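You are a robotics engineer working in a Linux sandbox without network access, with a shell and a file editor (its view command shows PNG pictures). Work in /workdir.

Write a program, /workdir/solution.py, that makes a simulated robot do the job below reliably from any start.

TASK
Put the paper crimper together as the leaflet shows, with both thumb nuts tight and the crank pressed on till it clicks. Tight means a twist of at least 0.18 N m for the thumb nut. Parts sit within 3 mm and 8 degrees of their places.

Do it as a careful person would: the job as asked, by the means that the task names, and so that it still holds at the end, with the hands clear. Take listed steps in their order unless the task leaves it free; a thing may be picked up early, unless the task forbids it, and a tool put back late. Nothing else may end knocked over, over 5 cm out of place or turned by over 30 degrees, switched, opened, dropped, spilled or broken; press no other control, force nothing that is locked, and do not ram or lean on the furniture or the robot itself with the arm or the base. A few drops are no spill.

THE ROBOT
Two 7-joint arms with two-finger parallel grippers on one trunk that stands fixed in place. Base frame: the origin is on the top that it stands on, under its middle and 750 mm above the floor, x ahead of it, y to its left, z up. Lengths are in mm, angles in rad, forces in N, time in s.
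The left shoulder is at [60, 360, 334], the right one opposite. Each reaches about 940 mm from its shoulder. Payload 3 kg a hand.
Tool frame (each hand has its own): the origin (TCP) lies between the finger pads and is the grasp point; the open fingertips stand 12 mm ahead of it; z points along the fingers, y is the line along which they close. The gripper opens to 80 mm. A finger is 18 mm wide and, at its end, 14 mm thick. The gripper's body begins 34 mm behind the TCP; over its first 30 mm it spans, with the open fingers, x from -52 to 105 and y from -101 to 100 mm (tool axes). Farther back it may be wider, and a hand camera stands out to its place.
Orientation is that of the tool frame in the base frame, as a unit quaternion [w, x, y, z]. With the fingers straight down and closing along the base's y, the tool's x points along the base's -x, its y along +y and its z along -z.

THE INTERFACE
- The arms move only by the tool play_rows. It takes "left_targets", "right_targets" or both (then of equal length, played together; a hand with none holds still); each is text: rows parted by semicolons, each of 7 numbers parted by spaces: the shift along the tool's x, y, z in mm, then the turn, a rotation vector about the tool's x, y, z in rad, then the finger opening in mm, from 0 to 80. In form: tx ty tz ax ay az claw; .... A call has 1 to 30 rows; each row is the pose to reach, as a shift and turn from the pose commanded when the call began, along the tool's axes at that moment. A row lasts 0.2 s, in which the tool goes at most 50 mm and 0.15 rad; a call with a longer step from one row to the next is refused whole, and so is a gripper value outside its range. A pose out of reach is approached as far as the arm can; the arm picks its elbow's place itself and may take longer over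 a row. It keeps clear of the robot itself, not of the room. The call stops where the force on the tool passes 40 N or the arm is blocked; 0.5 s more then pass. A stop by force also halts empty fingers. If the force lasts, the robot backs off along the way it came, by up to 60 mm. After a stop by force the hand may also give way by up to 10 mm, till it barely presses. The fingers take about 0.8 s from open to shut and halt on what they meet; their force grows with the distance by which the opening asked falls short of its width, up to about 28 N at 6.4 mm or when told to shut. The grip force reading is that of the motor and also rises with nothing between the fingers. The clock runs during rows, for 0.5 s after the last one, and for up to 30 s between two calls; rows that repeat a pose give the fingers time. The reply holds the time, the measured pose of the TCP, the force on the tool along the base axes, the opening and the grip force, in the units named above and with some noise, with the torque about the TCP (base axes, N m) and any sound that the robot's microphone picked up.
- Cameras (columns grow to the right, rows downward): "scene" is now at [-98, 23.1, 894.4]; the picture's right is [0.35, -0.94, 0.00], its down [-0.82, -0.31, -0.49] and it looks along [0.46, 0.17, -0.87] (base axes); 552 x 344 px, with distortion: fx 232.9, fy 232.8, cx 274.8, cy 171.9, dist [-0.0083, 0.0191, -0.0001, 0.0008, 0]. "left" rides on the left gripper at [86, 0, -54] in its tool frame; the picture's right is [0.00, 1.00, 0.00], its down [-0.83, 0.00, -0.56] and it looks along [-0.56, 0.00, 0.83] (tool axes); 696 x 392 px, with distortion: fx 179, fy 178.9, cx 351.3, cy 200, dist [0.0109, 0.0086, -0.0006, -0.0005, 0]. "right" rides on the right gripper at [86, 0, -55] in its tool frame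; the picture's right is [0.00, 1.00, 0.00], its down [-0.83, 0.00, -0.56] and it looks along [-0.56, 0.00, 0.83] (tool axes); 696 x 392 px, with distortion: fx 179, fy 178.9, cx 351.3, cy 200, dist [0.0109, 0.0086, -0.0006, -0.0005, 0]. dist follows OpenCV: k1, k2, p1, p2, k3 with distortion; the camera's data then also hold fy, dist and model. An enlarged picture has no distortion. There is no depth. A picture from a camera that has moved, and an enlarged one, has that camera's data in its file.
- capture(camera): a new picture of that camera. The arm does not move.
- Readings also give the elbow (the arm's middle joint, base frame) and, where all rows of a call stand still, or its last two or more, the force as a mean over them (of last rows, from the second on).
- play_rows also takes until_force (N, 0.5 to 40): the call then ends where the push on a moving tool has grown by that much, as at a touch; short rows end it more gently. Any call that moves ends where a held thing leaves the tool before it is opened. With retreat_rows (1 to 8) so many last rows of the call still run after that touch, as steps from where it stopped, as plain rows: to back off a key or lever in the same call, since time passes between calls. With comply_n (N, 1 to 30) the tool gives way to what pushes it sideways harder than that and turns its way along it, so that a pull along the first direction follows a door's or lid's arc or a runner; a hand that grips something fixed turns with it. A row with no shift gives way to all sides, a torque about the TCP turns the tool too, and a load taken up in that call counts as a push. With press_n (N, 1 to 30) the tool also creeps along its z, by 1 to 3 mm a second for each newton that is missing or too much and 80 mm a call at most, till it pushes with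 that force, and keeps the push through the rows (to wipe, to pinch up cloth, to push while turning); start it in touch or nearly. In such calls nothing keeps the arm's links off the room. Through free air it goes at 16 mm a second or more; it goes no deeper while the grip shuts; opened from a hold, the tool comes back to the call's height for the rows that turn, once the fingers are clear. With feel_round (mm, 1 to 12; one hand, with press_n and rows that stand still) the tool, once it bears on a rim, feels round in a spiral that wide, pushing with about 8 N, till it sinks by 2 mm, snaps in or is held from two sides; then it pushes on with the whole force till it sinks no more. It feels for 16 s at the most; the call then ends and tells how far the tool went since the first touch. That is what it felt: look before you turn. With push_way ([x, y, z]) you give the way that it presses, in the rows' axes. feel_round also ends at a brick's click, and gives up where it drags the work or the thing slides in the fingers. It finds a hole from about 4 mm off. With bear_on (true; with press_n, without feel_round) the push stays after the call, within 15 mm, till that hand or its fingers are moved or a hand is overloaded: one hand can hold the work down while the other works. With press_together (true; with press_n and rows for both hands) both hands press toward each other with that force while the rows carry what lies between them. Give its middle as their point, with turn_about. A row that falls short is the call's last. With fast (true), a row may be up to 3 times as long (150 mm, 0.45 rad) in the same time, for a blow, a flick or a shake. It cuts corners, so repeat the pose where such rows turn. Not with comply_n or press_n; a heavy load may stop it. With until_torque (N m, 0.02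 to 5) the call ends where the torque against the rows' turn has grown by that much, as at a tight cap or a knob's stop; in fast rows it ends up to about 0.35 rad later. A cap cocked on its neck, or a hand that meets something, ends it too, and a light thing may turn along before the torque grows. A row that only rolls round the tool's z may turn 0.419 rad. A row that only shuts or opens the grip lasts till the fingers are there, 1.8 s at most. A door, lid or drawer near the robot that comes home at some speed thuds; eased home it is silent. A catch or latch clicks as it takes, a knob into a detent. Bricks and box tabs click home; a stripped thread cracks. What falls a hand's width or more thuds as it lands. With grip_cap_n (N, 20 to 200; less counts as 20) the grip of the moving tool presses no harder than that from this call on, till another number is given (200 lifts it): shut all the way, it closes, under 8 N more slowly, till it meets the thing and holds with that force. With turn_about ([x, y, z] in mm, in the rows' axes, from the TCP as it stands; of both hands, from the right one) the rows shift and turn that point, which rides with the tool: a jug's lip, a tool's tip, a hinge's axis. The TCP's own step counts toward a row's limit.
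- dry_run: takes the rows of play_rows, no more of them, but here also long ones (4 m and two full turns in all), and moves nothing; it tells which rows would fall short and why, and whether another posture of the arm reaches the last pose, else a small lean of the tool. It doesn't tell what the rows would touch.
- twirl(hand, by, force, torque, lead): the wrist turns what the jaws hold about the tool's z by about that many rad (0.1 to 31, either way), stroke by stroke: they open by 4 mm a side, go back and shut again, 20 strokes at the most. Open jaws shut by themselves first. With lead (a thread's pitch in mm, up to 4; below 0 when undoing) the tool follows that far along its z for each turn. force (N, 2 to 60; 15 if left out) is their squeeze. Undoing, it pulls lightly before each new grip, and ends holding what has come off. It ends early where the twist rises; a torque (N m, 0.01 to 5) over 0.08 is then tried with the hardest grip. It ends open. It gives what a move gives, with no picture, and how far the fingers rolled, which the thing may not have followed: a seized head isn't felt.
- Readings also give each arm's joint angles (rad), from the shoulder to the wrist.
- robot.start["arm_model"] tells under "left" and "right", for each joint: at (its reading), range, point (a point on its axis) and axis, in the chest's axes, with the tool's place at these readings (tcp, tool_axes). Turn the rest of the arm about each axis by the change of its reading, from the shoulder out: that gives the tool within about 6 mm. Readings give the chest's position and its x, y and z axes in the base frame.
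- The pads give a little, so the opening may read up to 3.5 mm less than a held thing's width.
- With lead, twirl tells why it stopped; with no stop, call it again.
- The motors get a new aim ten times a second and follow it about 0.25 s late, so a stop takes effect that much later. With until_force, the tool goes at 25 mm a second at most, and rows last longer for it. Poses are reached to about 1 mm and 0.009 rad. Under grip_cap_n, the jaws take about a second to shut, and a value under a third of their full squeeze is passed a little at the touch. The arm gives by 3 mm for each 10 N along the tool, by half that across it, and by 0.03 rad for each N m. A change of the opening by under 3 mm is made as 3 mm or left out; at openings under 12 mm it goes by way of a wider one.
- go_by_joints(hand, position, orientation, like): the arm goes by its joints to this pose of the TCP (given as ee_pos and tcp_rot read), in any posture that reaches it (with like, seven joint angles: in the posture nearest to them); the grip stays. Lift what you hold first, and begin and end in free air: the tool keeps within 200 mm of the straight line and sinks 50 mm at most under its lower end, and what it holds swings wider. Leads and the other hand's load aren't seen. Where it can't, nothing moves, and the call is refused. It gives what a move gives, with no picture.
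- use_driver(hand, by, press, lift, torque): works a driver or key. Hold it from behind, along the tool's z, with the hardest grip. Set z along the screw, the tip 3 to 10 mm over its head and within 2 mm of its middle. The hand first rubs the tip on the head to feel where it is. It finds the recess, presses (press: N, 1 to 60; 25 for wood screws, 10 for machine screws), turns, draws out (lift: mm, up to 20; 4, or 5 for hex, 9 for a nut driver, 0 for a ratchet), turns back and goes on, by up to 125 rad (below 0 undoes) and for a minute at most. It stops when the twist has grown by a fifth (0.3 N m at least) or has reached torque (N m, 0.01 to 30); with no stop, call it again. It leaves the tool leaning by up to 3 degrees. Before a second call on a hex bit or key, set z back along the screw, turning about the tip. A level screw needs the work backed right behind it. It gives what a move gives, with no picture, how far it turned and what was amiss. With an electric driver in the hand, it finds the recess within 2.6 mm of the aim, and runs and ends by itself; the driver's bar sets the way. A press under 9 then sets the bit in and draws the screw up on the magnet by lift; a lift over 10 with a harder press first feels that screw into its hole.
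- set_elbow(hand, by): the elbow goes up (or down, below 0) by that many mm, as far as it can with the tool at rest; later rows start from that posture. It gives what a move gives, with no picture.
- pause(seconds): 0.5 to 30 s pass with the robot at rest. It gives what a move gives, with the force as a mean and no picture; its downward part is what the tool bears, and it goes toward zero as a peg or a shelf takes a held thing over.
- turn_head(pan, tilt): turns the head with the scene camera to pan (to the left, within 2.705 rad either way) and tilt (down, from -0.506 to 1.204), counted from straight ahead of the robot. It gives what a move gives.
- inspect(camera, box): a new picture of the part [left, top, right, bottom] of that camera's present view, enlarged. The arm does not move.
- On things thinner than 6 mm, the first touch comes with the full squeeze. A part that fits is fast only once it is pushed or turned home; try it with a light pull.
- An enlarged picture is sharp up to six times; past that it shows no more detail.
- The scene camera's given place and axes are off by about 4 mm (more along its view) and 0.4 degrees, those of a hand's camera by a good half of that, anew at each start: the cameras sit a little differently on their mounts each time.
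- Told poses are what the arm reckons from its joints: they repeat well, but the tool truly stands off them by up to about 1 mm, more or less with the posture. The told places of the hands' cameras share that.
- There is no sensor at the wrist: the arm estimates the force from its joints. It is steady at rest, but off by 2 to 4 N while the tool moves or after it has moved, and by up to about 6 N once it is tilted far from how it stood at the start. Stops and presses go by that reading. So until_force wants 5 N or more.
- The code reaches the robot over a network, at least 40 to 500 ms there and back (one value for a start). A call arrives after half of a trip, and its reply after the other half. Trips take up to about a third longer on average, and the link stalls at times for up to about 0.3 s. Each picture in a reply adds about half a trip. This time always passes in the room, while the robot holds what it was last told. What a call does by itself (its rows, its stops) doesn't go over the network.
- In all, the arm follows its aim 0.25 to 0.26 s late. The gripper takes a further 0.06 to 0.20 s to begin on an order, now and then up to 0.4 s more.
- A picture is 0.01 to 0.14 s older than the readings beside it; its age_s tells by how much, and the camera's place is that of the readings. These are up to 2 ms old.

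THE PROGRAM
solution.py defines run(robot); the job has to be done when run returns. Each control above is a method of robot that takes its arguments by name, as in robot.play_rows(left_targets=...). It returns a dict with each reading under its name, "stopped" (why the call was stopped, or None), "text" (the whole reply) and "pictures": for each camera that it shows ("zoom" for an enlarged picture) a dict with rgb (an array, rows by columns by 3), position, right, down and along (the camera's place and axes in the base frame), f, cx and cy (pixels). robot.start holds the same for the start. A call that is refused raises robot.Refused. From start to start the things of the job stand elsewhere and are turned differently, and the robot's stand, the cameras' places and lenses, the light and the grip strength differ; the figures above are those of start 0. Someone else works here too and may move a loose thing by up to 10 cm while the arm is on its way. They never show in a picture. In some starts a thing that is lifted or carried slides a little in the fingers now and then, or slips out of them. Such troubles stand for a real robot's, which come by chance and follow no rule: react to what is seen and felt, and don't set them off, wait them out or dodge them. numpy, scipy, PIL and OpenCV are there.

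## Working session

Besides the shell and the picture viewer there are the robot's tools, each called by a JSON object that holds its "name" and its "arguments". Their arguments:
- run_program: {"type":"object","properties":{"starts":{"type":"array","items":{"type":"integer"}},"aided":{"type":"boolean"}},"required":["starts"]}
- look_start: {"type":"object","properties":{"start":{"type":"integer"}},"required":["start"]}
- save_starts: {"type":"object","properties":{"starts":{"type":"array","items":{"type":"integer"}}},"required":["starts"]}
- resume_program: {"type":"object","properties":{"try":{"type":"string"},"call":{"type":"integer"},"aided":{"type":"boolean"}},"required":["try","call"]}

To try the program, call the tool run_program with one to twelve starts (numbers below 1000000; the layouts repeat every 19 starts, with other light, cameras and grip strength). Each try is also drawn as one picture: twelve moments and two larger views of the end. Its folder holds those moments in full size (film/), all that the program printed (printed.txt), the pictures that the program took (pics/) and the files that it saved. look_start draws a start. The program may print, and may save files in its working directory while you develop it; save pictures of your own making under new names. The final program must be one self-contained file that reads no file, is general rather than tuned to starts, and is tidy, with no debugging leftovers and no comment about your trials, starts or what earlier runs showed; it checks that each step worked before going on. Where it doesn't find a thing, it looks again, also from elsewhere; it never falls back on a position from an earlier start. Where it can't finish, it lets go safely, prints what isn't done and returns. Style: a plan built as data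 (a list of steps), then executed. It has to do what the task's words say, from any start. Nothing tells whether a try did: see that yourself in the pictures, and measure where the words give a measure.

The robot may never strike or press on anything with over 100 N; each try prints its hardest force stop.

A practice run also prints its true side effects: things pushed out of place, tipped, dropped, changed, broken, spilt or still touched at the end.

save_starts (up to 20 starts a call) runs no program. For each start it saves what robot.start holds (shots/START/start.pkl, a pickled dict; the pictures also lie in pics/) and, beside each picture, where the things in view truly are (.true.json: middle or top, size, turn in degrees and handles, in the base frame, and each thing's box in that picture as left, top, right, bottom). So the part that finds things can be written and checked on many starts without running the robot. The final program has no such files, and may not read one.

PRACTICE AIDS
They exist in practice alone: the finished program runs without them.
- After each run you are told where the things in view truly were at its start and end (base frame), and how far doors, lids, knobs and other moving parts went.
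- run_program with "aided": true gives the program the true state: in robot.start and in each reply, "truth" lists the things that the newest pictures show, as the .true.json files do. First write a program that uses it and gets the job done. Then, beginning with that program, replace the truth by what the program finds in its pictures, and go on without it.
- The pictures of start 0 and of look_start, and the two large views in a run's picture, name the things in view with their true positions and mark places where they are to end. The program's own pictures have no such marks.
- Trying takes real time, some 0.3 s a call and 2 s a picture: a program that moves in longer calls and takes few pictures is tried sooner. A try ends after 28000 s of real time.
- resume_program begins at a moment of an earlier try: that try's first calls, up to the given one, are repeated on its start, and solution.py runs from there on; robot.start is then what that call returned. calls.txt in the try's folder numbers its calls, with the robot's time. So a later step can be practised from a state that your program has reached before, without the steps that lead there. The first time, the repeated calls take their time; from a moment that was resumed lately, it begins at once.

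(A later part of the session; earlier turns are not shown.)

{"name": "run_program", "arguments": {"starts": [0,1,2,3,4,5,6,7,8,9], "aided": true}}

```text
start 0: the program ran to its end; ended at 15 s after 14 calls; force stops 0; side effects: none; picture: runs/012_start0/film.png
truly, at the start (base frame, mm): crimper base middle [254.0, 84.0, 38.0], turned -89.0 degrees; drive roller middle [179.0, 261.0, 38.0], turned -5.0 degrees; spacer sleeve middle [224.0, -71.0, 26.0], turned -101.0 degrees; spacer sleeve middle [212.0, -29.0, 26.0], turned 135.0 degrees; bridge plate middle [310.0, 295.0, 22.0], turned -90.0 degrees; thumb nut middle [281.0, -192.0, 13.0], turned 120.0 degrees; thumb nut middle [332.0, -41.0, 13.0], turned 94.0 degrees; crank middle [275.0, -92.0, 15.0], turned -111.0 degrees; glue nozzle middle [480.0, -345.0, 169.0], turned to 120.0 degrees (shut 0.0, open 120.0); orange middle [647.0, -526.0, 106.0], turned -41.0 degrees; glue bottle collar middle [480.0, -345.0, 150.0], turned -128.0 degrees; orange middle [674.0, -591.0, 164.0], turned -90.0 degrees; one-petal cone middle [710.0, -370.0, 6.0], its own corners [[694.0, -359.0, 13.0], [692.0, -381.0, 11.0], [726.0, -372.0, 2.0], [727.0, -369.0, 2.0]], 84% lying open; narrow two-petal cone middle [710.0, -310.0, 7.0], its own corners [[684.0, -315.0, 15.0], [684.0, -317.0, 9.0], [709.0, -336.0, 11.0], [723.0, -296.0, 4.0]], 100% lying open; narrow three-petal cone middle [600.0, -310.0, 27.0], its own corners [[574.0, -282.0, 2.0], [588.0, -348.0, 2.0], [625.0, -338.0, 2.0], [630.0, -283.0, 1.0]], 67% lying open; wide three-petal cone middle [600.0, -410.0, 18.0], its own corners [[564.0, -376.0, 16.0], [572.0, -450.0, 9.0], [591.0, -449.0, 30.0], [625.0, -404.0, 3.0]], 52% lying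 open
truly, at the end (base frame, mm): crimper base middle [254.0, 84.0, 38.0], turned -89.0 degrees; idler roller middle [185.0, 380.0, 30.0], turned -47.0 degrees; drive roller middle [179.0, 261.0, 38.0], turned -5.0 degrees; spacer sleeve middle [224.0, -71.0, 26.0], turned -101.0 degrees; spacer sleeve middle [212.0, -29.0, 26.0], turned 135.0 degrees; bridge plate middle [310.0, 295.0, 22.0], turned -90.0 degrees; thumb nut middle [281.0, -192.0, 13.0], turned 120.0 degrees; thumb nut middle [332.0, -41.0, 13.0], turned 94.0 degrees; crank middle [275.0, -92.0, 15.0], turned -111.0 degrees; art brush middle [-60.0, -590.0, 5.0], turned -90.0 degrees
truly, parts that move: glue nozzle turns from 0 (shut) to 120 (open) degrees: 120 at the start, 120 to 120 on the way, 120 at the end

start 1: the program ran to its end; ended at 19 s after 14 calls; force stops 0; side effects: none; picture: runs/012_start1/film.png
truly, at the start (base frame, mm): crimper base middle [311.0, 44.0, 38.0], turned -84.0 degrees; idler roller middle [265.0, 329.0, 30.0], turned 91.0 degrees; drive roller middle [269.0, 218.0, 38.0], turned -41.0 degrees; spacer sleeve middle [368.0, -73.0, 26.0], turned -91.0 degrees; spacer sleeve middle [330.0, -198.0, 26.0], turned 19.0 degrees; bridge plate middle [360.0, 245.0, 22.0], turned -90.0 degrees; thumb nut middle [248.0, -182.0, 13.0], turned 157.0 degrees; thumb nut middle [350.0, -256.0, 8.0], turned -166.0 degrees; crank middle [282.0, -246.0, 13.0], turned -113.0 degrees; glue nozzle middle [530.0, -395.0, 169.0], turned to 120.0 degrees (shut 0.0, open 120.0); glue bottle collar middle [530.0, -395.0, 150.0], turned -128.0 degrees; glue bottle middle [530.0, -395.0, 78.0], turned -128.0 degrees; narrow three-petal cone middle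 [650.0, -360.0, 27.0], its own corners [[624.0, -332.0, 2.0], [638.0, -398.0, 2.0], [675.0, -388.0, 2.0], [680.0, -333.0, 1.0]], 67% lying open; flattened three-petal cone middle [650.0, -260.0, 12.0], its own corners [[642.0, -239.0, 1.0], [615.0, -288.0, 0.0], [701.0, -304.0, 5.0], [647.0, -238.0, 3.0]], 64% lying open; wide three-petal cone middle [650.0, -460.0, 18.0], its own corners [[614.0, -426.0, 16.0], [622.0, -500.0, 9.0], [641.0, -499.0, 30.0], [675.0, -454.0, 3.0]], 52% lying open; crimper leaflet middle [546.0, 21.0, 133.0], turned -96.0 degrees
truly, at the end (base frame, mm): crimper base middle [311.0, 44.0, 38.0], turned -84.0 degrees; idler roller middle [265.0, 329.0, 30.0], turned 91.0 degrees; drive roller middle [269.0, 218.0, 38.0], turned -41.0 degrees; spacer sleeve middle [368.0, -73.0, 26.0], turned -91.0 degrees; spacer sleeve middle [330.0, -198.0, 26.0], turned 19.0 degrees; bridge plate middle [360.0, 245.0, 22.0], turned -90.0 degrees; thumb nut middle [248.0, -182.0, 13.0], turned 157.0 degrees; thumb nut middle [350.0, -256.0, 8.0], turned -166.0 degrees; crank middle [282.0, -246.0, 13.0], turned -113.0 degrees
truly, parts that move: glue nozzle turns from 0 (shut) to 120 (open) degrees: 120 at the start, 120 to 120 on the way, 120 at the end

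start 2: the program ran to its end; ended at 20 s after 14 calls; force stops 0; side effects: none; picture: runs/012_start2/film.png
truly, at the start (base frame, mm): crimper base middle [315.0, 40.0, 38.0], turned -90.0 degrees; idler roller middle [220.0, 238.0, 30.0], turned -16.0 degrees; drive roller middle [210.0, 153.0, 36.0], turned -115.0 degrees; spacer sleeve middle [405.0, -205.0, 26.0], turned 18.0 degrees; spacer sleeve middle [224.0, -276.0, 8.0], turned 179.0 degrees; bridge plate middle [360.0, 245.0, 22.0], turned -90.0 degrees; thumb nut middle [206.0, -137.0, 8.0], turned 139.0 degrees; thumb nut middle [262.0, -181.0, 13.0], turned -47.0 degrees; crank middle [285.0, -77.0, 12.0], turned -32.0 degrees; glue nozzle middle [530.0, -395.0, 169.0], turned to 120.0 degrees (shut 0.0, open 120.0); glue bottle collar middle [530.0, -395.0, 150.0], turned -128.0 degrees; glue bottle middle [530.0, -395.0, 78.0], turned -128.0 degrees; crimper leaflet middle [544.0, 30.0, 133.0], turned -93.0 degrees; narrow three-petal cone middle [650.0, -360.0, 27.0], its own corners [[624.0, -332.0, 2.0], [638.0, -398.0, 2.0], [675.0, -388.0, 2.0], [680.0, -333.0, 1.0]], 67% lying open; wide three-petal cone middle [650.0, -460.0, 18.0], its own corners [[614.0, -426.0, 16.0], [622.0, -500.0, 9.0], [641.0, -500.0, 30.0], [675.0, -454.0, 3.0]], 52% lying open; flattened three-petal cone middle [650.0, -260.0, 12.0], its own corners [[642.0, -239.0, 1.0], [615.0, -288.0, 0.0], [701.0, -304.0, 5.0], [647.0, -239.0, 3.0]], 64% lying open
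truly, at the end (base frame, mm): crimper base middle [315.0, 40.0, 38.0], turned -90.0 degrees; idler roller middle [220.0, 238.0, 30.0], turned -16.0 degrees; drive roller middle [210.0, 153.0, 36.0], turned -115.0 degrees; spacer sleeve middle [405.0, -205.0, 26.0], turned 18.0 degrees; spacer sleeve middle [224.0, -276.0, 8.0], turned 179.0 degrees; bridge plate middle [360.0, 245.0, 22.0], turned -90.0 degrees; thumb nut middle [206.0, -137.0, 8.0], turned 139.0 degrees; thumb nut middle [262.0, -181.0, 13.0], turned -47.0 degrees; crank middle [285.0, -77.0, 12.0], turned -32.0 degrees
truly, parts that move: glue nozzle turns from 0 (shut) to 120 (open) degrees: 120 at the start, 120 to 120 on the way, 120 at the end; sixty second key slides from 0 (shut) to 2 (open) mm: -0 at the start, -0 to -0 on the way, -0 at the end; thirty second key slides from 0 (shut) to 2 (open) mm: -0 at the start, -0 to -0 on the way, -0 at the end

start 3: the program ran to its end; ended at 17 s after 14 calls; force stops 0; side effects: none; picture: runs/012_start3/film.png
truly, at the start (base frame, mm): crimper base middle [345.0, 36.0, 38.0], turned -78.0 degrees; idler roller middle [263.0, 320.0, 30.0], turned -156.0 degrees; drive roller middle [220.0, 226.0, 38.0], turned 73.0 degrees; spacer sleeve middle [221.0, -230.0, 26.0], turned -132.0 degrees; spacer sleeve middle [352.0, -78.0, 26.0], turned 5.0 degrees; bridge plate middle [360.0, 245.0, 22.0], turned -90.0 degrees; thumb nut middle [402.0, -222.0, 13.0], turned 50.0 degrees; thumb nut middle [236.0, -99.0, 13.0], turned 10.0 degrees; crank middle [364.0, -132.0, 15.0], turned 94.0 degrees; glue nozzle middle [530.0, -395.0, 169.0], turned to 120.0 degrees (shut 0.0, open 120.0); glue bottle collar middle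 [530.0, -395.0, 150.0], turned -128.0 degrees; crimper leaflet middle [542.0, 74.0, 133.0], turned -87.0 degrees; glue bottle middle [530.0, -395.0, 78.0], turned -128.0 degrees; flattened three-petal cone middle [650.0, -260.0, 12.0], its own corners [[642.0, -239.0, 1.0], [615.0, -288.0, 0.0], [701.0, -304.0, 5.0], [647.0, -239.0, 3.0]], 64% lying open; glue dish middle [610.0, 395.0, 18.0], turned -90.0 degrees; narrow three-petal cone middle [650.0, -360.0, 27.0], its own corners [[624.0, -332.0, 2.0], [638.0, -398.0, 2.0], [675.0, -388.0, 2.0], [680.0, -333.0, 1.0]], 67% lying open
truly, at the end (base frame, mm): crimper base middle [345.0, 36.0, 38.0], turned -78.0 degrees; idler roller middle [263.0, 320.0, 30.0], turned -156.0 degrees; drive roller middle [220.0, 226.0, 38.0], turned 73.0 degrees; spacer sleeve middle [221.0, -230.0, 26.0], turned -132.0 degrees; spacer sleeve middle [352.0, -78.0, 26.0], turned 5.0 degrees; bridge plate middle [360.0, 245.0, 22.0], turned -90.0 degrees; thumb nut middle [402.0, -222.0, 13.0], turned 50.0 degrees; thumb nut middle [236.0, -99.0, 13.0], turned 10.0 degrees; crank middle [364.0, -132.0, 15.0], turned 94.0 degrees
truly, parts that move: glue nozzle turns from 0 (shut) to 120 (open) degrees: 120 at the start, 120 to 120 on the way, 120 at the end

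start 4: the program ran to its end; ended at 15 s after 14 calls; force stops 0; side effects: none; picture: runs/012_start4/film.png
truly, at the start (base frame, mm): crimper base middle [304.0, 32.0, 38.0], turned -92.0 degrees; idler roller middle [230.0, 265.0, 30.0], turned 146.0 degrees; drive roller middle [251.0, 166.0, 38.0], turned -84.0 degrees; spacer sleeve middle [336.0, -244.0, 26.0], turned 3.0 degrees; spacer sleeve middle [355.0, -99.0, 26.0], turned -11.0 degrees; bridge plate middle [360.0, 245.0, 22.0], turned -90.0 degrees; thumb nut middle [216.0, -157.0, 13.0], turned 156.0 degrees; thumb nut middle [276.0, -250.0, 13.0], turned -19.0 degrees; crank middle [406.0, -224.0, 12.0], turned 45.0 degrees; glue nozzle middle [530.0, -395.0, 169.0], turned to 120.0 degrees (shut 0.0, open 120.0); glue bottle collar middle [530.0, -395.0, 150.0], turned -128.0 degrees; crimper leaflet middle [539.0, 44.0, 133.0], turned -93.0 degrees; glue bottle middle [530.0, -395.0, 78.0], turned -128.0 degrees; narrow three-petal cone middle [650.0, -360.0, 27.0], its own corners [[624.0, -332.0, 2.0], [638.0, -398.0, 2.0], [675.0, -388.0, 2.0], [680.0, -333.0, 1.0]], 67% lying open; flattened three-petal cone middle [650.0, -260.0, 12.0], its own corners [[642.0, -239.0, 1.0], [615.0, -288.0, 0.0], [701.0, -304.0, 5.0], [647.0, -239.0, 3.0]], 64% lying open; wide three-petal cone middle [650.0, -460.0, 18.0], its own corners [[614.0, -426.0, 16.0], [622.0, -500.0, 9.0], [641.0, -500.0, 30.0], [675.0, -454.0, 3.0]], 52% lying open
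truly, at the end (base frame, mm): crimper base middle [304.0, 32.0, 38.0], turned -92.0 degrees; idler roller middle [230.0, 265.0, 30.0], turned 146.0 degrees; drive roller middle [251.0, 166.0, 38.0], turned -84.0 degrees; spacer sleeve middle [336.0, -244.0, 26.0], turned 3.0 degrees; spacer sleeve middle [355.0, -99.0, 26.0], turned -11.0 degrees; bridge plate middle [360.0, 245.0, 22.0], turned -90.0 degrees; thumb nut middle [216.0, -157.0, 13.0], turned 156.0 degrees; thumb nut middle [276.0, -250.0, 13.0], turned -19.0 degrees; crank middle [406.0, -224.0, 12.0], turned 45.0 degrees
truly, parts that move: glue nozzle turns from 0 (shut) to 120 (open) degrees: 120 at the start, 120 to 120 on the way, 120 at the end; sixty second key slides from 0 (shut) to 2 (open) mm: -0 at the start, -0 to -0 on the way, -0 at the end; thirty second key slides from 0 (shut) to 2 (open) mm: -0 at the start, -0 to -0 on the way, -0 at the end

start 5: the program ran to its end; ended at 21 s after 14 calls; force stops 0; side effects: none; picture: runs/012_start5/film.png
truly, at the start (base frame, mm): crimper base middle [265.0, -10.0, 38.0], turned -90.0 degrees; idler roller middle [180.0, 236.0, 30.0], turned 5.0 degrees; drive roller middle [236.0, 173.0, 38.0], turned 2.0 degrees; spacer sleeve middle [218.0, -219.0, 26.0], turned 167.0 degrees; spacer sleeve middle [327.0, -136.0, 26.0], turned -105.0 degrees; bridge plate middle [302.0, 185.0, 22.0], turned -89.0 degrees; thumb nut middle [271.0, -236.0, 13.0], turned 161.0 degrees; thumb nut middle [180.0, -301.0, 13.0], turned 112.0 degrees; crank middle [164.0, -128.0, 11.0], turned 47.0 degrees; glue nozzle middle [480.0, -445.0, 169.0], turned to 120.0 degrees (shut 0.0, open 120.0); glue bottle collar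 middle [480.0, -445.0, 150.0], turned -128.0 degrees; glue bottle middle [480.0, -445.0, 78.0], turned -128.0 degrees; crimper leaflet middle [497.0, 6.0, 133.0], turned -93.0 degrees; narrow three-petal cone middle [600.0, -410.0, 27.0], its own corners [[574.0, -382.0, 2.0], [588.0, -448.0, 2.0], [625.0, -438.0, 2.0], [630.0, -383.0, 1.0]], 67% lying open; orange middle [647.0, -626.0, 106.0], turned -41.0 degrees; wide three-petal cone middle [600.0, -510.0, 18.0], its own corners [[564.0, -476.0, 16.0], [572.0, -550.0, 9.0], [591.0, -549.0, 30.0], [625.0, -504.0, 3.0]], 52% lying open
truly, at the end (base frame, mm): crimper base middle [265.0, -10.0, 38.0], turned -90.0 degrees; idler roller middle [180.0, 236.0, 30.0], turned 5.0 degrees; drive roller middle [236.0, 173.0, 38.0], turned 2.0 degrees; spacer sleeve middle [218.0, -219.0, 26.0], turned 167.0 degrees; spacer sleeve middle [327.0, -136.0, 26.0], turned -105.0 degrees; bridge plate middle [302.0, 185.0, 22.0], turned -89.0 degrees; thumb nut middle [271.0, -236.0, 13.0], turned 161.0 degrees; thumb nut middle [180.0, -301.0, 13.0], turned 112.0 degrees; crank middle [164.0, -128.0, 11.0], turned 47.0 degrees; art brush middle [-60.0, -690.0, 5.0], turned -90.0 degrees; blue t-shirt middle [21.0, 693.0, 32.0], its own corners (two of the hem, then the upper outer ends) [[25.0, 614.0, 1.0], [17.0, 686.0, 1.0], [119.0, 742.0, 1.0], [-56.0, 638.0, 1.0]], the middle of its top edge [43.0, 777.0, 5.0], 21% lying open
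truly, parts that move: glue nozzle turns from 0 (shut) to 120 (open) degrees: 120 at the start, 120 to 120 on the way, 120 at the end

start 6: the program ran to its end; ended at 17 s after 14 calls; force stops 0; side effects: none; picture: runs/012_start6/film.png
truly, at the start (base frame, mm): crimper base middle [264.0, 91.0, 38.0], turned -84.0 degrees; idler roller middle [237.0, 371.0, 30.0], turned -48.0 degrees; drive roller middle [239.0, 275.0, 38.0], turned -22.0 degrees; spacer sleeve middle [255.0, -30.0, 26.0], turned -95.0 degrees; spacer sleeve middle [315.0, -32.0, 26.0], turned -72.0 degrees; bridge plate middle [310.0, 295.0, 22.0], turned -90.0 degrees; thumb nut middle [274.0, -81.0, 13.0], turned -54.0 degrees; thumb nut middle [329.0, -165.0, 13.0], turned 23.0 degrees; crank middle [259.0, -168.0, 15.0], turned 42.0 degrees; crimper leaflet middle [489.0, 166.0, 133.0], turned -90.0 degrees; glue nozzle middle [480.0, -345.0, 169.0], turned to 120.0 degrees (shut 0.0, open 120.0); glue bottle collar middle [480.0, -345.0, 150.0], turned -128.0 degrees; flattened three-petal cone middle [600.0, -210.0, 12.0], its own corners [[592.0, -189.0, 1.0], [565.0, -238.0, 0.0], [651.0, -254.0, 5.0], [597.0, -188.0, 3.0]], 64% lying open; wide two-petal cone middle [710.0, -230.0, 11.0], its own corners [[680.0, -223.0, 23.0], [700.0, -257.0, 1.0], [711.0, -264.0, 15.0], [728.0, -215.0, 4.0]], 48% lying open; narrow three-petal cone middle [600.0, -310.0, 27.0], its own corners [[574.0, -282.0, 2.0], [588.0, -348.0, 2.0], [625.0, -338.0, 2.0], [630.0, -283.0, 1.0]], 67% lying open; glue bottle middle [480.0, -345.0, 78.0], turned -128.0 degrees
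truly, at the end (base frame, mm): crimper base middle [264.0, 91.0, 38.0], turned -84.0 degrees; idler roller middle [237.0, 371.0, 30.0], turned -48.0 degrees; drive roller middle [239.0, 275.0, 38.0], turned -22.0 degrees; spacer sleeve middle [255.0, -30.0, 26.0], turned -95.0 degrees; spacer sleeve middle [315.0, -32.0, 26.0], turned -72.0 degrees; bridge plate middle [310.0, 295.0, 22.0], turned -90.0 degrees; thumb nut middle [274.0, -81.0, 13.0], turned -54.0 degrees; thumb nut middle [329.0, -165.0, 13.0], turned 23.0 degrees; crank middle [259.0, -168.0, 15.0], turned 42.0 degrees; art brush middle [-60.0, -590.0, 5.0], turned -90.0 degrees
truly, parts that move: glue nozzle turns from 0 (shut) to 120 (open) degrees: 120 at the start, 120 to 120 on the way, 120 at the end

start 7: the program ran to its end; ended at 18 s after 14 calls; force stops 0; side effects: none; picture: runs/012_start7/film.png
truly, at the start (base frame, mm): crimper base middle [304.0, 35.0, 38.0], turned -91.0 degrees; idler roller middle [241.0, 324.0, 30.0], turned -54.0 degrees; drive roller middle [300.0, 205.0, 38.0], turned -18.0 degrees; spacer sleeve middle [230.0, -248.0, 26.0], turned 65.0 degrees; spacer sleeve middle [239.0, -187.0, 26.0], turned 26.0 degrees; bridge plate middle [360.0, 245.0, 22.0], turned -90.0 degrees; thumb nut middle [385.0, -124.0, 13.0], turned 171.0 degrees; thumb nut middle [277.0, -131.0, 13.0], turned 4.0 degrees; crank middle [383.0, -235.0, 14.0], turned -46.0 degrees; glue nozzle middle [530.0, -395.0, 169.0], turned to 120.0 degrees (shut 0.0, open 120.0); glue bottle collar middle [530.0, -395.0, 150.0], turned -128.0 degrees; glue bottle middle [530.0, -395.0, 78.0], turned -128.0 degrees; crimper leaflet middle [542.0, 88.0,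 133.0], turned -94.0 degrees; narrow three-petal cone middle [650.0, -360.0, 27.0], its own corners [[624.0, -332.0, 2.0], [638.0, -398.0, 2.0], [675.0, -388.0, 2.0], [680.0, -333.0, 1.0]], 67% lying open; wide three-petal cone middle [650.0, -460.0, 18.0], its own corners [[614.0, -426.0, 16.0], [622.0, -500.0, 9.0], [641.0, -500.0, 30.0], [675.0, -454.0, 3.0]], 52% lying open; orange middle [696.0, -576.0, 106.0], turned -41.0 degrees
truly, at the end (base frame, mm): crimper base middle [304.0, 35.0, 38.0], turned -91.0 degrees; idler roller middle [241.0, 324.0, 30.0], turned -54.0 degrees; drive roller middle [300.0, 205.0, 38.0], turned -18.0 degrees; spacer sleeve middle [230.0, -248.0, 26.0], turned 65.0 degrees; spacer sleeve middle [239.0, -187.0, 26.0], turned 26.0 degrees; bridge plate middle [360.0, 245.0, 22.0], turned -90.0 degrees; thumb nut middle [385.0, -124.0, 13.0], turned 171.0 degrees; thumb nut middle [277.0, -131.0, 13.0], turned 4.0 degrees; crank middle [383.0, -235.0, 14.0], turned -46.0 degrees
truly, parts that move: glue nozzle turns from 0 (shut) to 120 (open) degrees: 120 at the start, 120 to 120 on the way, 120 at the end

start 8: the program ran to its end; ended at 17 s after 14 calls; force stops 0; side effects: none; picture: runs/012_start8/film.png
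truly, at the start (base frame, mm): crimper base middle [314.0, -6.0, 38.0], turned -85.0 degrees; idler roller middle [206.0, 295.0, 28.0], turned 94.0 degrees; drive roller middle [305.0, 140.0, 38.0], turned -172.0 degrees; spacer sleeve middle [271.0, -146.0, 26.0], turned -31.0 degrees; spacer sleeve middle [371.0, -266.0, 26.0], turned -105.0 degrees; bridge plate middle [360.0, 195.0, 22.0], turned -90.0 degrees; thumb nut middle [279.0, -302.0, 11.0], turned 8.0 degrees; thumb nut middle [347.0, -123.0, 13.0], turned -101.0 degrees; crank middle [321.0, -202.0, 15.0], turned -35.0 degrees; glue nozzle middle [530.0, -445.0, 169.0], turned to 120.0 degrees (shut 0.0, open 120.0); glue bottle collar middle [530.0, -445.0, 150.0], turned -128.0 degrees; crimper leaflet middle [534.0, 17.0, 133.0], turned -91.0 degrees; glue bottle middle [530.0, -445.0, 78.0], turned -128.0 degrees; fittings board middle [308.0, -205.0, 12.0], turned -87.0 degrees; thirty second key middle [257.0, -659.0, 99.0], slid to -0.0 (shut 0.0, open 2.0); narrow three-petal cone middle [650.0, -410.0, 27.0], its own corners [[624.0, -382.0, 2.0], [638.0, -448.0, 2.0], [675.0, -438.0, 2.0], [680.0, -383.0, 1.0]], 67% lying open
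truly, at the end (base frame, mm): crimper base middle [314.0, -6.0, 38.0], turned -85.0 degrees; idler roller middle [206.0, 295.0, 28.0], turned 94.0 degrees; drive roller middle [305.0, 140.0, 38.0], turned -172.0 degrees; spacer sleeve middle [271.0, -146.0, 26.0], turned -31.0 degrees; spacer sleeve middle [371.0, -266.0, 26.0], turned -105.0 degrees; bridge plate middle [360.0, 195.0, 22.0], turned -90.0 degrees; thumb nut middle [279.0, -302.0, 11.0], turned 8.0 degrees; thumb nut middle [347.0, -123.0, 13.0], turned -101.0 degrees; crank middle [321.0, -202.0, 15.0], turned -35.0 degrees
truly, parts that move: glue nozzle turns from 0 (shut) to 120 (open) degrees: 120 at the start, 120 to 120 on the way, 120 at the end; thirty second key slides from 0 (shut) to 2 (open) mm: -0 at the start, -0 to -0 on the way, -0 at the end; sixty second key slides from 0 (shut) to 2 (open) mm: -0 at the start, -0 to -0 on the way, -0 at the end

start 9: the program ran to its end; ended at 14 s after 14 calls; force stops 0; side effects: none; picture: runs/012_start9/film.png
truly, at the start (base frame, mm): crimper base middle [310.0, 44.0, 38.0], turned -91.0 degrees; idler roller middle [218.0, 345.0, 28.0], turned -171.0 degrees; drive roller middle [285.0, 231.0, 38.0], turned 6.0 degrees; spacer sleeve middle [193.0, -234.0, 8.0], turned -94.0 degrees; spacer sleeve middle [406.0, -95.0, 26.0], turned -176.0 degrees; bridge plate middle [360.0, 245.0, 22.0], turned -90.0 degrees; thumb nut middle [367.0, -264.0, 8.0], turned -34.0 degrees; thumb nut middle [297.0, -242.0, 13.0], turned -23.0 degrees; crank middle [297.0, -181.0, 15.0], turned -135.0 degrees; glue nozzle middle [530.0, -395.0, 169.0], turned to 120.0 degrees (shut 0.0, open 120.0); glue bottle collar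 middle [530.0, -395.0, 150.0], turned -128.0 degrees; glue bottle middle [530.0, -395.0, 78.0], turned -128.0 degrees; crimper leaflet middle [547.0, 52.0, 133.0], turned -85.0 degrees; narrow three-petal cone middle [650.0, -360.0, 27.0], its own corners [[624.0, -332.0, 2.0], [638.0, -398.0, 2.0], [675.0, -388.0, 2.0], [680.0, -333.0, 1.0]], 67% lying open; flattened three-petal cone middle [650.0, -260.0, 12.0], its own corners [[642.0, -239.0, 1.0], [615.0, -288.0, 0.0], [701.0, -304.0, 5.0], [647.0, -239.0, 3.0]], 64% lying open; fittings board middle [315.0, -165.0, 12.0], turned -90.0 degrees
truly, at the end (base frame, mm): crimper base middle [310.0, 44.0, 38.0], turned -91.0 degrees; idler roller middle [218.0, 345.0, 28.0], turned -171.0 degrees; drive roller middle [285.0, 231.0, 38.0], turned 6.0 degrees; spacer sleeve middle [193.0, -234.0, 8.0], turned -94.0 degrees; spacer sleeve middle [406.0, -95.0, 26.0], turned -176.0 degrees; bridge plate middle [360.0, 245.0, 22.0], turned -90.0 degrees; thumb nut middle [367.0, -264.0, 8.0], turned -34.0 degrees; thumb nut middle [297.0, -242.0, 13.0], turned -23.0 degrees; crank middle [297.0, -181.0, 15.0], turned -135.0 degrees
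truly, parts that move: glue nozzle turns from 0 (shut) to 120 (open) degrees: 120 at the start, 120 to 120 on the way, 120 at the end; sixty second key slides from 0 (shut) to 2 (open) mm: -0 at the start, -0 to -0 on the way, -0 at the end; thirty second key slides from 0 (shut) to 2 (open) mm: -0 at the start, -0 to -0 on the way, -0 at the end
```

{"name": "run_program", "arguments": {"starts": [10,11,12,13,14,15,17,18], "aided": true}}

```text
start 10: the program ran to its end; ended at 16 s after 14 calls; force stops 0; side effects: none; picture: runs/013_start10/film.png
truly, at the start (base frame, mm): crimper base middle [269.0, 99.0, 38.0], turned -88.0 degrees; idler roller middle [230.0, 324.0, 30.0], turned -44.0 degrees; drive roller middle [172.0, 248.0, 38.0], turned -171.0 degrees; spacer sleeve middle [264.0, -81.0, 26.0], turned 134.0 degrees; spacer sleeve middle [363.0, -149.0, 26.0], turned -129.0 degrees; bridge plate middle [307.0, 317.0, 22.0], turned -87.0 degrees; thumb nut middle [262.0, -180.0, 13.0], turned -73.0 degrees; thumb nut middle [168.0, -195.0, 13.0], turned 57.0 degrees; crank middle [255.0, -132.0, 15.0], turned 12.0 degrees; glue nozzle middle [480.0, -345.0, 169.0], turned to 120.0 degrees (shut 0.0, open 120.0); glue bottle collar middle [480.0, -345.0, 150.0], turned -128.0 degrees; crimper leaflet middle [493.0, 98.0, 133.0], turned -92.0 degrees; glue bottle middle [480.0, -345.0, 78.0], turned -128.0 degrees; narrow three-petal cone middle [600.0, -310.0, 27.0], its own corners [[574.0, -282.0, 2.0], [588.0, -348.0, 2.0], [625.0, -338.0, 2.0], [630.0, -283.0, 1.0]], 67% lying open; flattened three-petal cone middle [600.0, -210.0, 12.0], its own corners [[592.0, -189.0, 1.0], [565.0, -238.0, 0.0], [651.0, -254.0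, 5.0], [597.0, -189.0, 3.0]], 64% lying open; wide two-petal cone middle [710.0, -230.0, 11.0], its own corners [[680.0, -223.0, 23.0], [700.0, -257.0, 1.0], [711.0, -264.0, 15.0], [728.0, -215.0, 4.0]], 48% lying open
truly, at the end (base frame, mm): crimper base middle [269.0, 99.0, 38.0], turned -88.0 degrees; idler roller middle [230.0, 324.0, 30.0], turned -44.0 degrees; drive roller middle [172.0, 248.0, 38.0], turned -171.0 degrees; spacer sleeve middle [264.0, -81.0, 26.0], turned 134.0 degrees; spacer sleeve middle [363.0, -149.0, 26.0], turned -129.0 degrees; bridge plate middle [307.0, 317.0, 22.0], turned -87.0 degrees; thumb nut middle [262.0, -180.0, 13.0], turned -73.0 degrees; thumb nut middle [168.0, -195.0, 13.0], turned 57.0 degrees; crank middle [255.0, -132.0, 15.0], turned 12.0 degrees; art brush middle [-60.0, -590.0, 5.0], turned -90.0 degrees
truly, parts that move: glue nozzle turns from 0 (shut) to 120 (open) degrees: 120 at the start, 120 to 120 on the way, 120 at the end

start 11: the program ran to its end; ended at 14 s after 14 calls; force stops 0; side effects: none; picture: runs/013_start11/film.png
truly, at the start (base frame, mm): crimper base middle [267.0, 104.0, 38.0], turned -93.0 degrees; idler roller middle [248.0, 319.0, 30.0], turned 95.0 degrees; drive roller middle [213.0, 247.0, 38.0], turned -90.0 degrees; spacer sleeve middle [301.0, -68.0, 26.0], turned 68.0 degrees; spacer sleeve middle [288.0, -238.0, 8.0], turned 0.0 degrees; bridge plate middle [310.0, 295.0, 22.0], turned -90.0 degrees; thumb nut middle [345.0, -203.0, 13.0], turned 75.0 degrees; thumb nut middle [232.0, -89.0, 13.0], turned 31.0 degrees; crank middle [349.0, -32.0, 13.0], turned -90.0 degrees; glue nozzle middle [480.0, -345.0, 169.0], turned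 to 120.0 degrees (shut 0.0, open 120.0); glue bottle collar middle [480.0, -345.0, 150.0], turned -128.0 degrees; glue bottle middle [480.0, -345.0, 78.0], turned -128.0 degrees; crimper leaflet middle [497.0, 150.0, 133.0], turned -93.0 degrees; narrow three-petal cone middle [600.0, -310.0, 27.0], its own corners [[574.0, -282.0, 2.0], [588.0, -348.0, 2.0], [625.0, -338.0, 2.0], [630.0, -283.0, 1.0]], 67% lying open; flattened three-petal cone middle [600.0, -210.0, 12.0], its own corners [[592.0, -189.0, 1.0], [565.0, -238.0, 0.0], [651.0, -254.0, 5.0], [597.0, -189.0, 3.0]], 64% lying open; wide three-petal cone middle [600.0, -410.0, 18.0], its own corners [[564.0, -376.0, 16.0], [572.0, -450.0, 9.0], [591.0, -450.0, 30.0], [625.0, -404.0, 3.0]], 52% lying open
truly, at the end (base frame, mm): crimper base middle [267.0, 104.0, 38.0], turned -93.0 degrees; idler roller middle [248.0, 319.0, 30.0], turned 95.0 degrees; drive roller middle [213.0, 247.0, 38.0], turned -90.0 degrees; spacer sleeve middle [301.0, -68.0, 26.0], turned 68.0 degrees; spacer sleeve middle [288.0, -238.0, 8.0], turned 0.0 degrees; bridge plate middle [310.0, 295.0, 22.0], turned -90.0 degrees; thumb nut middle [345.0, -203.0, 13.0], turned 75.0 degrees; thumb nut middle [232.0, -89.0, 13.0], turned 31.0 degrees; crank middle [349.0, -32.0, 13.0], turned -90.0 degrees; art brush middle [-60.0, -590.0, 5.0], turned -90.0 degrees
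truly, parts that move: glue nozzle turns from 0 (shut) to 120 (open) degrees: 120 at the start, 120 to 120 on the way, 120 at the end

start 12: the program ran to its end; ended at 20 s after 14 calls; force stops 0; side effects: none; picture: runs/013_start12/film.png
truly, at the start (base frame, mm): crimper base middle [315.0, 40.0, 38.0], turned -90.0 degrees; idler roller middle [224.0, 298.0, 30.0], turned 171.0 degrees; drive roller middle [248.0, 166.0, 38.0], turned -104.0 degrees; spacer sleeve middle [241.0, -81.0, 26.0], turned 136.0 degrees; spacer sleeve middle [360.0, -208.0, 26.0], turned -93.0 degrees; bridge plate middle [360.0, 245.0, 22.0], turned -90.0 degrees; thumb nut middle [209.0, -155.0, 11.0], turned 98.0 degrees; thumb nut middle [362.0, -83.0, 13.0], turned -116.0 degrees; crank middle [361.0, -247.0, 14.0], turned 169.0 degrees; glue nozzle middle [530.0, -395.0, 169.0], turned to 120.0 degrees (shut 0.0, open 120.0); glue bottle collar middle [530.0, -395.0, 150.0], turned -128.0 degrees; glue bottle middle [530.0, -395.0, 78.0], turned -128.0 degrees; narrow three-petal cone middle [650.0, -360.0, 27.0], its own corners [[624.0, -332.0, 2.0], [638.0, -398.0, 2.0], [675.0, -388.0, 2.0], [680.0, -333.0, 1.0]], 67% lying open; crimper leaflet middle [548.0, 75.0, 133.0], turned -85.0 degrees; flattened three-petal cone middle [650.0, -260.0, 12.0], its own corners [[642.0, -239.0, 1.0], [615.0, -288.0, 0.0], [701.0, -304.0, 5.0], [647.0, -239.0, 3.0]], 64% lying open; wide three-petal cone middle [650.0, -460.0, 18.0], its own corners [[614.0, -426.0, 16.0], [622.0, -500.0, 9.0], [641.0, -500.0, 30.0], [675.0, -454.0, 3.0]], 52% lying open
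truly, at the end (base frame, mm): crimper base middle [315.0, 40.0, 38.0], turned -90.0 degrees; idler roller middle [224.0, 298.0, 30.0], turned 171.0 degrees; drive roller middle [248.0, 166.0, 38.0], turned -104.0 degrees; spacer sleeve middle [241.0, -81.0, 26.0], turned 136.0 degrees; spacer sleeve middle [360.0, -208.0, 26.0], turned -93.0 degrees; bridge plate middle [360.0, 245.0, 22.0], turned -90.0 degrees; thumb nut middle [209.0, -155.0, 11.0], turned 98.0 degrees; thumb nut middle [362.0, -83.0, 13.0], turned -116.0 degrees; crank middle [361.0, -247.0, 14.0], turned 169.0 degrees
truly, parts that move: glue nozzle turns from 0 (shut) to 120 (open) degrees: 120 at the start, 120 to 120 on the way, 120 at the end

start 13: the program ran to its end; ended at 16 s after 14 calls; force stops 0; side effects: none; picture: runs/013_start13/film.png
truly, at the start (base frame, mm): crimper base middle [265.0, -10.0, 38.0], turned -90.0 degrees; idler roller middle [197.0, 277.0, 30.0], turned 21.0 degrees; drive roller middle [234.0, 117.0, 38.0], turned 87.0 degrees; spacer sleeve middle [187.0, -136.0, 26.0], turned 8.0 degrees; spacer sleeve middle [355.0, -100.0, 8.0], turned 4.0 degrees; bridge plate middle [310.0, 195.0, 22.0], turned -90.0 degrees; thumb nut middle [290.0, -140.0, 13.0], turned -166.0 degrees; thumb nut middle [278.0, -299.0, 13.0], turned 168.0 degrees; crank middle [213.0, -314.0, 11.0], turned 150.0 degrees; glue nozzle middle [480.0, -445.0, 169.0], turned to 120.0 degrees (shut 0.0, open 120.0); glue bottle collar middle [480.0, -445.0, 150.0], turned -128.0 degrees; glue bottle middle [480.0, -445.0, 78.0], turned -128.0 degrees; crimper leaflet middle [498.0, -15.0, 133.0], turned -91.0 degrees; narrow three-petal cone middle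 [600.0, -410.0, 27.0], its own corners [[574.0, -382.0, 2.0], [588.0, -448.0, 2.0], [625.0, -438.0, 2.0], [630.0, -383.0, 1.0]], 67% lying open; flattened three-petal cone middle [600.0, -310.0, 12.0], its own corners [[592.0, -289.0, 1.0], [565.0, -338.0, 0.0], [651.0, -354.0, 5.0], [597.0, -288.0, 3.0]], 64% lying open; wide three-petal cone middle [600.0, -510.0, 18.0], its own corners [[564.0, -476.0, 16.0], [572.0, -550.0, 9.0], [591.0, -549.0, 30.0], [625.0, -504.0, 3.0]], 52% lying open
truly, at the end (base frame, mm): crimper base middle [265.0, -10.0, 38.0], turned -90.0 degrees; idler roller middle [197.0, 277.0, 30.0], turned 21.0 degrees; drive roller middle [234.0, 117.0, 38.0], turned 87.0 degrees; spacer sleeve middle [187.0, -136.0, 26.0], turned 8.0 degrees; spacer sleeve middle [355.0, -100.0, 8.0], turned 4.0 degrees; bridge plate middle [310.0, 195.0, 22.0], turned -90.0 degrees; thumb nut middle [290.0, -140.0, 13.0], turned -166.0 degrees; thumb nut middle [278.0, -299.0, 13.0], turned 168.0 degrees; crank middle [213.0, -314.0, 11.0], turned 150.0 degrees; art brush middle [-60.0, -690.0, 5.0], turned -90.0 degrees; blue t-shirt middle [21.0, 693.0, 32.0], its own corners (two of the hem, then the upper outer ends) [[25.0, 614.0, 1.0], [17.0, 686.0, 1.0], [119.0, 742.0, 1.0], [-56.0, 638.0, 1.0]], the middle of its top edge [43.0, 777.0, 5.0], 21% lying open
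truly, parts that move: glue nozzle turns from 0 (shut) to 120 (open) degrees: 120 at the start, 120 to 120 on the way, 120 at the end; thirty second key slides from 0 (shut) to 2 (open) mm: -0 at the start, -0 to -0 on the way, -0 at the end; sixty second key slides from 0 (shut) to 2 (open) mm: -0 at the start, -0 to -0 on the way, -0 at the end

start 14: the program ran to its end; ended at 19 s after 14 calls; force stops 0; side effects: none; picture: runs/013_start14/film.png
truly, at the start (base frame, mm): crimper base middle [301.0, 42.0, 38.0], turned -90.0 degrees; idler roller middle [243.0, 325.0, 30.0], turned -147.0 degrees; drive roller middle [237.0, 172.0, 38.0], turned 73.0 degrees; spacer sleeve middle [325.0, -280.0, 8.0], turned -1.0 degrees; spacer sleeve middle [402.0, -122.0, 26.0], turned -1.0 degrees; bridge plate middle [360.0, 245.0, 22.0], turned -90.0 degrees; thumb nut middle [224.0, -133.0, 13.0], turned -105.0 degrees; thumb nut middle [380.0, -211.0, 13.0], turned -57.0 degrees; crank middle [258.0, -241.0, 15.0], turned 175.0 degrees; glue nozzle middle [530.0, -395.0, 169.0], turned to 120.0 degrees (shut 0.0, open 120.0); glue bottle collar middle [530.0, -395.0, 150.0], turned -128.0 degrees; glue bottle middle [530.0, -395.0, 78.0], turned -128.0 degrees; narrow three-petal cone middle [650.0, -360.0, 27.0], its own corners [[624.0, -332.0, 2.0], [638.0, -398.0, 2.0], [675.0, -388.0, 2.0], [680.0, -333.0, 1.0]], 67% lying open; crimper leaflet middle [548.0, 40.0, 133.0], turned -89.0 degrees; flattened three-petal cone middle [650.0, -260.0, 12.0], its own corners [[642.0, -239.0, 1.0], [615.0, -288.0, 0.0], [701.0, -304.0, 5.0], [647.0, -238.0, 3.0]], 64% lying open; wide three-petal cone middle [650.0, -460.0, 18.0], its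 own corners [[614.0, -426.0, 16.0], [622.0, -500.0, 9.0], [641.0, -499.0, 30.0], [675.0, -454.0, 3.0]], 52% lying open
truly, at the end (base frame, mm): crimper base middle [301.0, 42.0, 38.0], turned -90.0 degrees; idler roller middle [243.0, 325.0, 30.0], turned -147.0 degrees; drive roller middle [237.0, 172.0, 38.0], turned 73.0 degrees; spacer sleeve middle [325.0, -280.0, 8.0], turned -1.0 degrees; spacer sleeve middle [402.0, -122.0, 26.0], turned -1.0 degrees; bridge plate middle [360.0, 245.0, 22.0], turned -90.0 degrees; thumb nut middle [224.0, -133.0, 13.0], turned -105.0 degrees; thumb nut middle [380.0, -211.0, 13.0], turned -57.0 degrees; crank middle [258.0, -241.0, 15.0], turned 175.0 degrees
truly, parts that move: glue nozzle turns from 0 (shut) to 120 (open) degrees: 120 at the start, 120 to 120 on the way, 120 at the end; thirty second key slides from 0 (shut) to 2 (open) mm: -0 at the start, -0 to -0 on the way, -0 at the end

start 15: the program ran to its end; ended at 15 s after 14 calls; force stops 0; side effects: none; picture: runs/013_start15/film.png
truly, at the start (base frame, mm): crimper base middle [302.0, 38.0, 38.0], turned -88.0 degrees; idler roller middle [256.0, 345.0, 28.0], turned 21.0 degrees; drive roller middle [219.0, 219.0, 38.0], turned -135.0 degrees; spacer sleeve middle [222.0, -245.0, 26.0], turned -170.0 degrees; spacer sleeve middle [195.0, -141.0, 8.0], turned -85.0 degrees; bridge plate middle [360.0, 245.0, 22.0], turned -90.0 degrees; thumb nut middle [413.0, -222.0, 13.0], turned 44.0 degrees; thumb nut middle [339.0, -170.0, 13.0], turned -4.0 degrees; crank middle [318.0, -247.0, 13.0], turned 87.0 degrees; glue nozzle middle [530.0, -395.0, 169.0], turned to 120.0 degrees (shut 0.0, open 120.0); glue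 bottle collar middle [530.0, -395.0, 150.0], turned -128.0 degrees; crimper leaflet middle [540.0, 125.0, 133.0], turned -92.0 degrees; glue bottle middle [530.0, -395.0, 78.0], turned -128.0 degrees; narrow three-petal cone middle [650.0, -360.0, 27.0], its own corners [[624.0, -332.0, 2.0], [638.0, -398.0, 2.0], [675.0, -388.0, 2.0], [680.0, -333.0, 1.0]], 67% lying open; wide three-petal cone middle [650.0, -460.0, 18.0], its own corners [[614.0, -426.0, 16.0], [622.0, -500.0, 9.0], [641.0, -499.0, 30.0], [675.0, -454.0, 3.0]], 52% lying open; flattened three-petal cone middle [650.0, -260.0, 12.0], its own corners [[642.0, -239.0, 1.0], [615.0, -288.0, 0.0], [701.0, -304.0, 5.0], [647.0, -238.0, 3.0]], 64% lying open
truly, at the end (base frame, mm): crimper base middle [302.0, 38.0, 38.0], turned -88.0 degrees; idler roller middle [256.0, 345.0, 28.0], turned 21.0 degrees; drive roller middle [219.0, 219.0, 38.0], turned -135.0 degrees; spacer sleeve middle [222.0, -245.0, 26.0], turned -170.0 degrees; spacer sleeve middle [195.0, -141.0, 8.0], turned -85.0 degrees; bridge plate middle [360.0, 245.0, 22.0], turned -90.0 degrees; thumb nut middle [413.0, -222.0, 13.0], turned 44.0 degrees; thumb nut middle [339.0, -170.0, 13.0], turned -4.0 degrees; crank middle [318.0, -247.0, 13.0], turned 87.0 degrees
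truly, parts that move: glue nozzle turns from 0 (shut) to 120 (open) degrees: 120 at the start, 120 to 120 on the way, 120 at the end; sixty second key slides from 0 (shut) to 2 (open) mm: -0 at the start, -0 to -0 on the way, -0 at the end; thirty second key slides from 0 (shut) to 2 (open) mm: -0 at the start, -0 to -0 on the way, -0 at the end

start 17: the program ran to its end; ended at 15 s after 14 calls; force stops 0; side effects: none; picture: runs/013_start17/film.png
truly, at the start (base frame, mm): crimper base middle [307.0, 94.0, 38.0], turned -87.0 degrees; idler roller middle [201.0, 370.0, 28.0], turned 18.0 degrees; drive roller middle [286.0, 295.0, 38.0], turned -113.0 degrees; spacer sleeve middle [251.0, -188.0, 26.0], turned 141.0 degrees; spacer sleeve middle [358.0, -146.0, 26.0], turned 38.0 degrees; bridge plate middle [360.0, 295.0, 22.0], turned -90.0 degrees; thumb nut middle [244.0, -107.0, 13.0], turned -93.0 degrees; thumb nut middle [393.0, -213.0, 10.0], turned -146.0 degrees; crank middle [322.0, -216.0, 11.0], turned 69.0 degrees; glue nozzle middle [530.0, -345.0, 169.0], turned to 120.0 degrees (shut 0.0, open 120.0); glue bottle collar middle [530.0, -345.0, 150.0], turned -128.0 degrees; crimper leaflet middle [549.0, 71.0, 133.0], turned -89.0 degrees; glue bottle middle [530.0, -345.0, 78.0], turned -128.0 degrees; narrow three-petal cone middle [650.0, -310.0, 27.0], its own corners [[624.0, -282.0, 2.0], [638.0, -348.0, 2.0], [675.0, -338.0, 2.0], [680.0, -283.0, 1.0]], 67% lying open; flattened three-petal cone middle [650.0, -210.0, 12.0], its own corners [[642.0, -189.0, 1.0], [615.0, -238.0, 0.0], [701.0, -254.0, 5.0], [647.0, -189.0, 3.0]], 64% lying open; wide three-petal cone middle [650.0, -410.0, 18.0], its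 own corners [[614.0, -376.0, 16.0], [622.0, -450.0, 9.0], [641.0, -450.0, 30.0], [675.0, -404.0, 3.0]], 52% lying open
truly, at the end (base frame, mm): crimper base middle [307.0, 94.0, 38.0], turned -87.0 degrees; idler roller middle [201.0, 370.0, 28.0], turned 18.0 degrees; drive roller middle [286.0, 295.0, 38.0], turned -113.0 degrees; spacer sleeve middle [251.0, -188.0, 26.0], turned 141.0 degrees; spacer sleeve middle [358.0, -146.0, 26.0], turned 38.0 degrees; bridge plate middle [360.0, 295.0, 22.0], turned -90.0 degrees; thumb nut middle [244.0, -107.0, 13.0], turned -93.0 degrees; thumb nut middle [393.0, -213.0, 10.0], turned -146.0 degrees; crank middle [322.0, -216.0, 11.0], turned 69.0 degrees
truly, parts that move: glue nozzle turns from 0 (shut) to 120 (open) degrees: 120 at the start, 120 to 120 on the way, 120 at the end

start 18: the program ran to its end; ended at 16 s after 14 calls; force stops 0; side effects: none; picture: runs/013_start18/film.png
truly, at the start (base frame, mm): crimper base middle [312.0, 1.0, 38.0], turned -87.0 degrees; idler roller middle [288.0, 265.0, 30.0], turned -112.0 degrees; drive roller middle [212.0, 167.0, 38.0], turned -67.0 degrees; spacer sleeve middle [423.0, -270.0, 20.0], turned -161.0 degrees; spacer sleeve middle [391.0, -314.0, 8.0], turned 17.0 degrees; bridge plate middle [353.0, 219.0, 22.0], turned -88.0 degrees; thumb nut middle [265.0, -161.0, 13.0], turned 28.0 degrees; thumb nut middle [339.0, -248.0, 13.0], turned 44.0 degrees; crank middle [262.0, -315.0, 12.0], turned 66.0 degrees; glue nozzle middle [530.0, -445.0, 169.0], turned to 120.0 degrees (shut 0.0, open 120.0); glue bottle collar middle [530.0, -445.0, 150.0], turned -128.0 degrees; crimper leaflet middle [541.0, 13.0,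 133.0], turned -90.0 degrees; glue bottle middle [530.0, -445.0, 78.0], turned -128.0 degrees; narrow three-petal cone middle [650.0, -410.0, 27.0], its own corners [[624.0, -382.0, 2.0], [638.0, -448.0, 2.0], [675.0, -438.0, 2.0], [680.0, -383.0, 1.0]], 67% lying open; bird house ornament middle [559.0, -707.0, 138.0], turned -144.0 degrees; wide three-petal cone middle [650.0, -510.0, 18.0], its own corners [[614.0, -476.0, 16.0], [622.0, -550.0, 9.0], [641.0, -549.0, 30.0], [675.0, -504.0, 3.0]], 52% lying open
truly, at the end (base frame, mm): crimper base middle [312.0, 1.0, 38.0], turned -87.0 degrees; idler roller middle [288.0, 265.0, 30.0], turned -112.0 degrees; drive roller middle [212.0, 167.0, 38.0], turned -67.0 degrees; spacer sleeve middle [423.0, -270.0, 20.0], turned -161.0 degrees; spacer sleeve middle [391.0, -314.0, 8.0], turned 17.0 degrees; bridge plate middle [353.0, 219.0, 22.0], turned -88.0 degrees; thumb nut middle [265.0, -161.0, 13.0], turned 28.0 degrees; thumb nut middle [339.0, -248.0, 13.0], turned 44.0 degrees; crank middle [262.0, -315.0, 12.0], turned 66.0 degrees
truly, parts that move: glue nozzle turns from 0 (shut) to 120 (open) degrees: 120 at the start, 120 to 120 on the way, 120 at the end; thirty second key slides from 0 (shut) to 2 (open) mm: -0 at the start, -0 to -0 on the way, -0 at the end; sixty second key slides from 0 (shut) to 2 (open) mm: -0 at the start, -0 to -0 on the way, -0 at the end
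```

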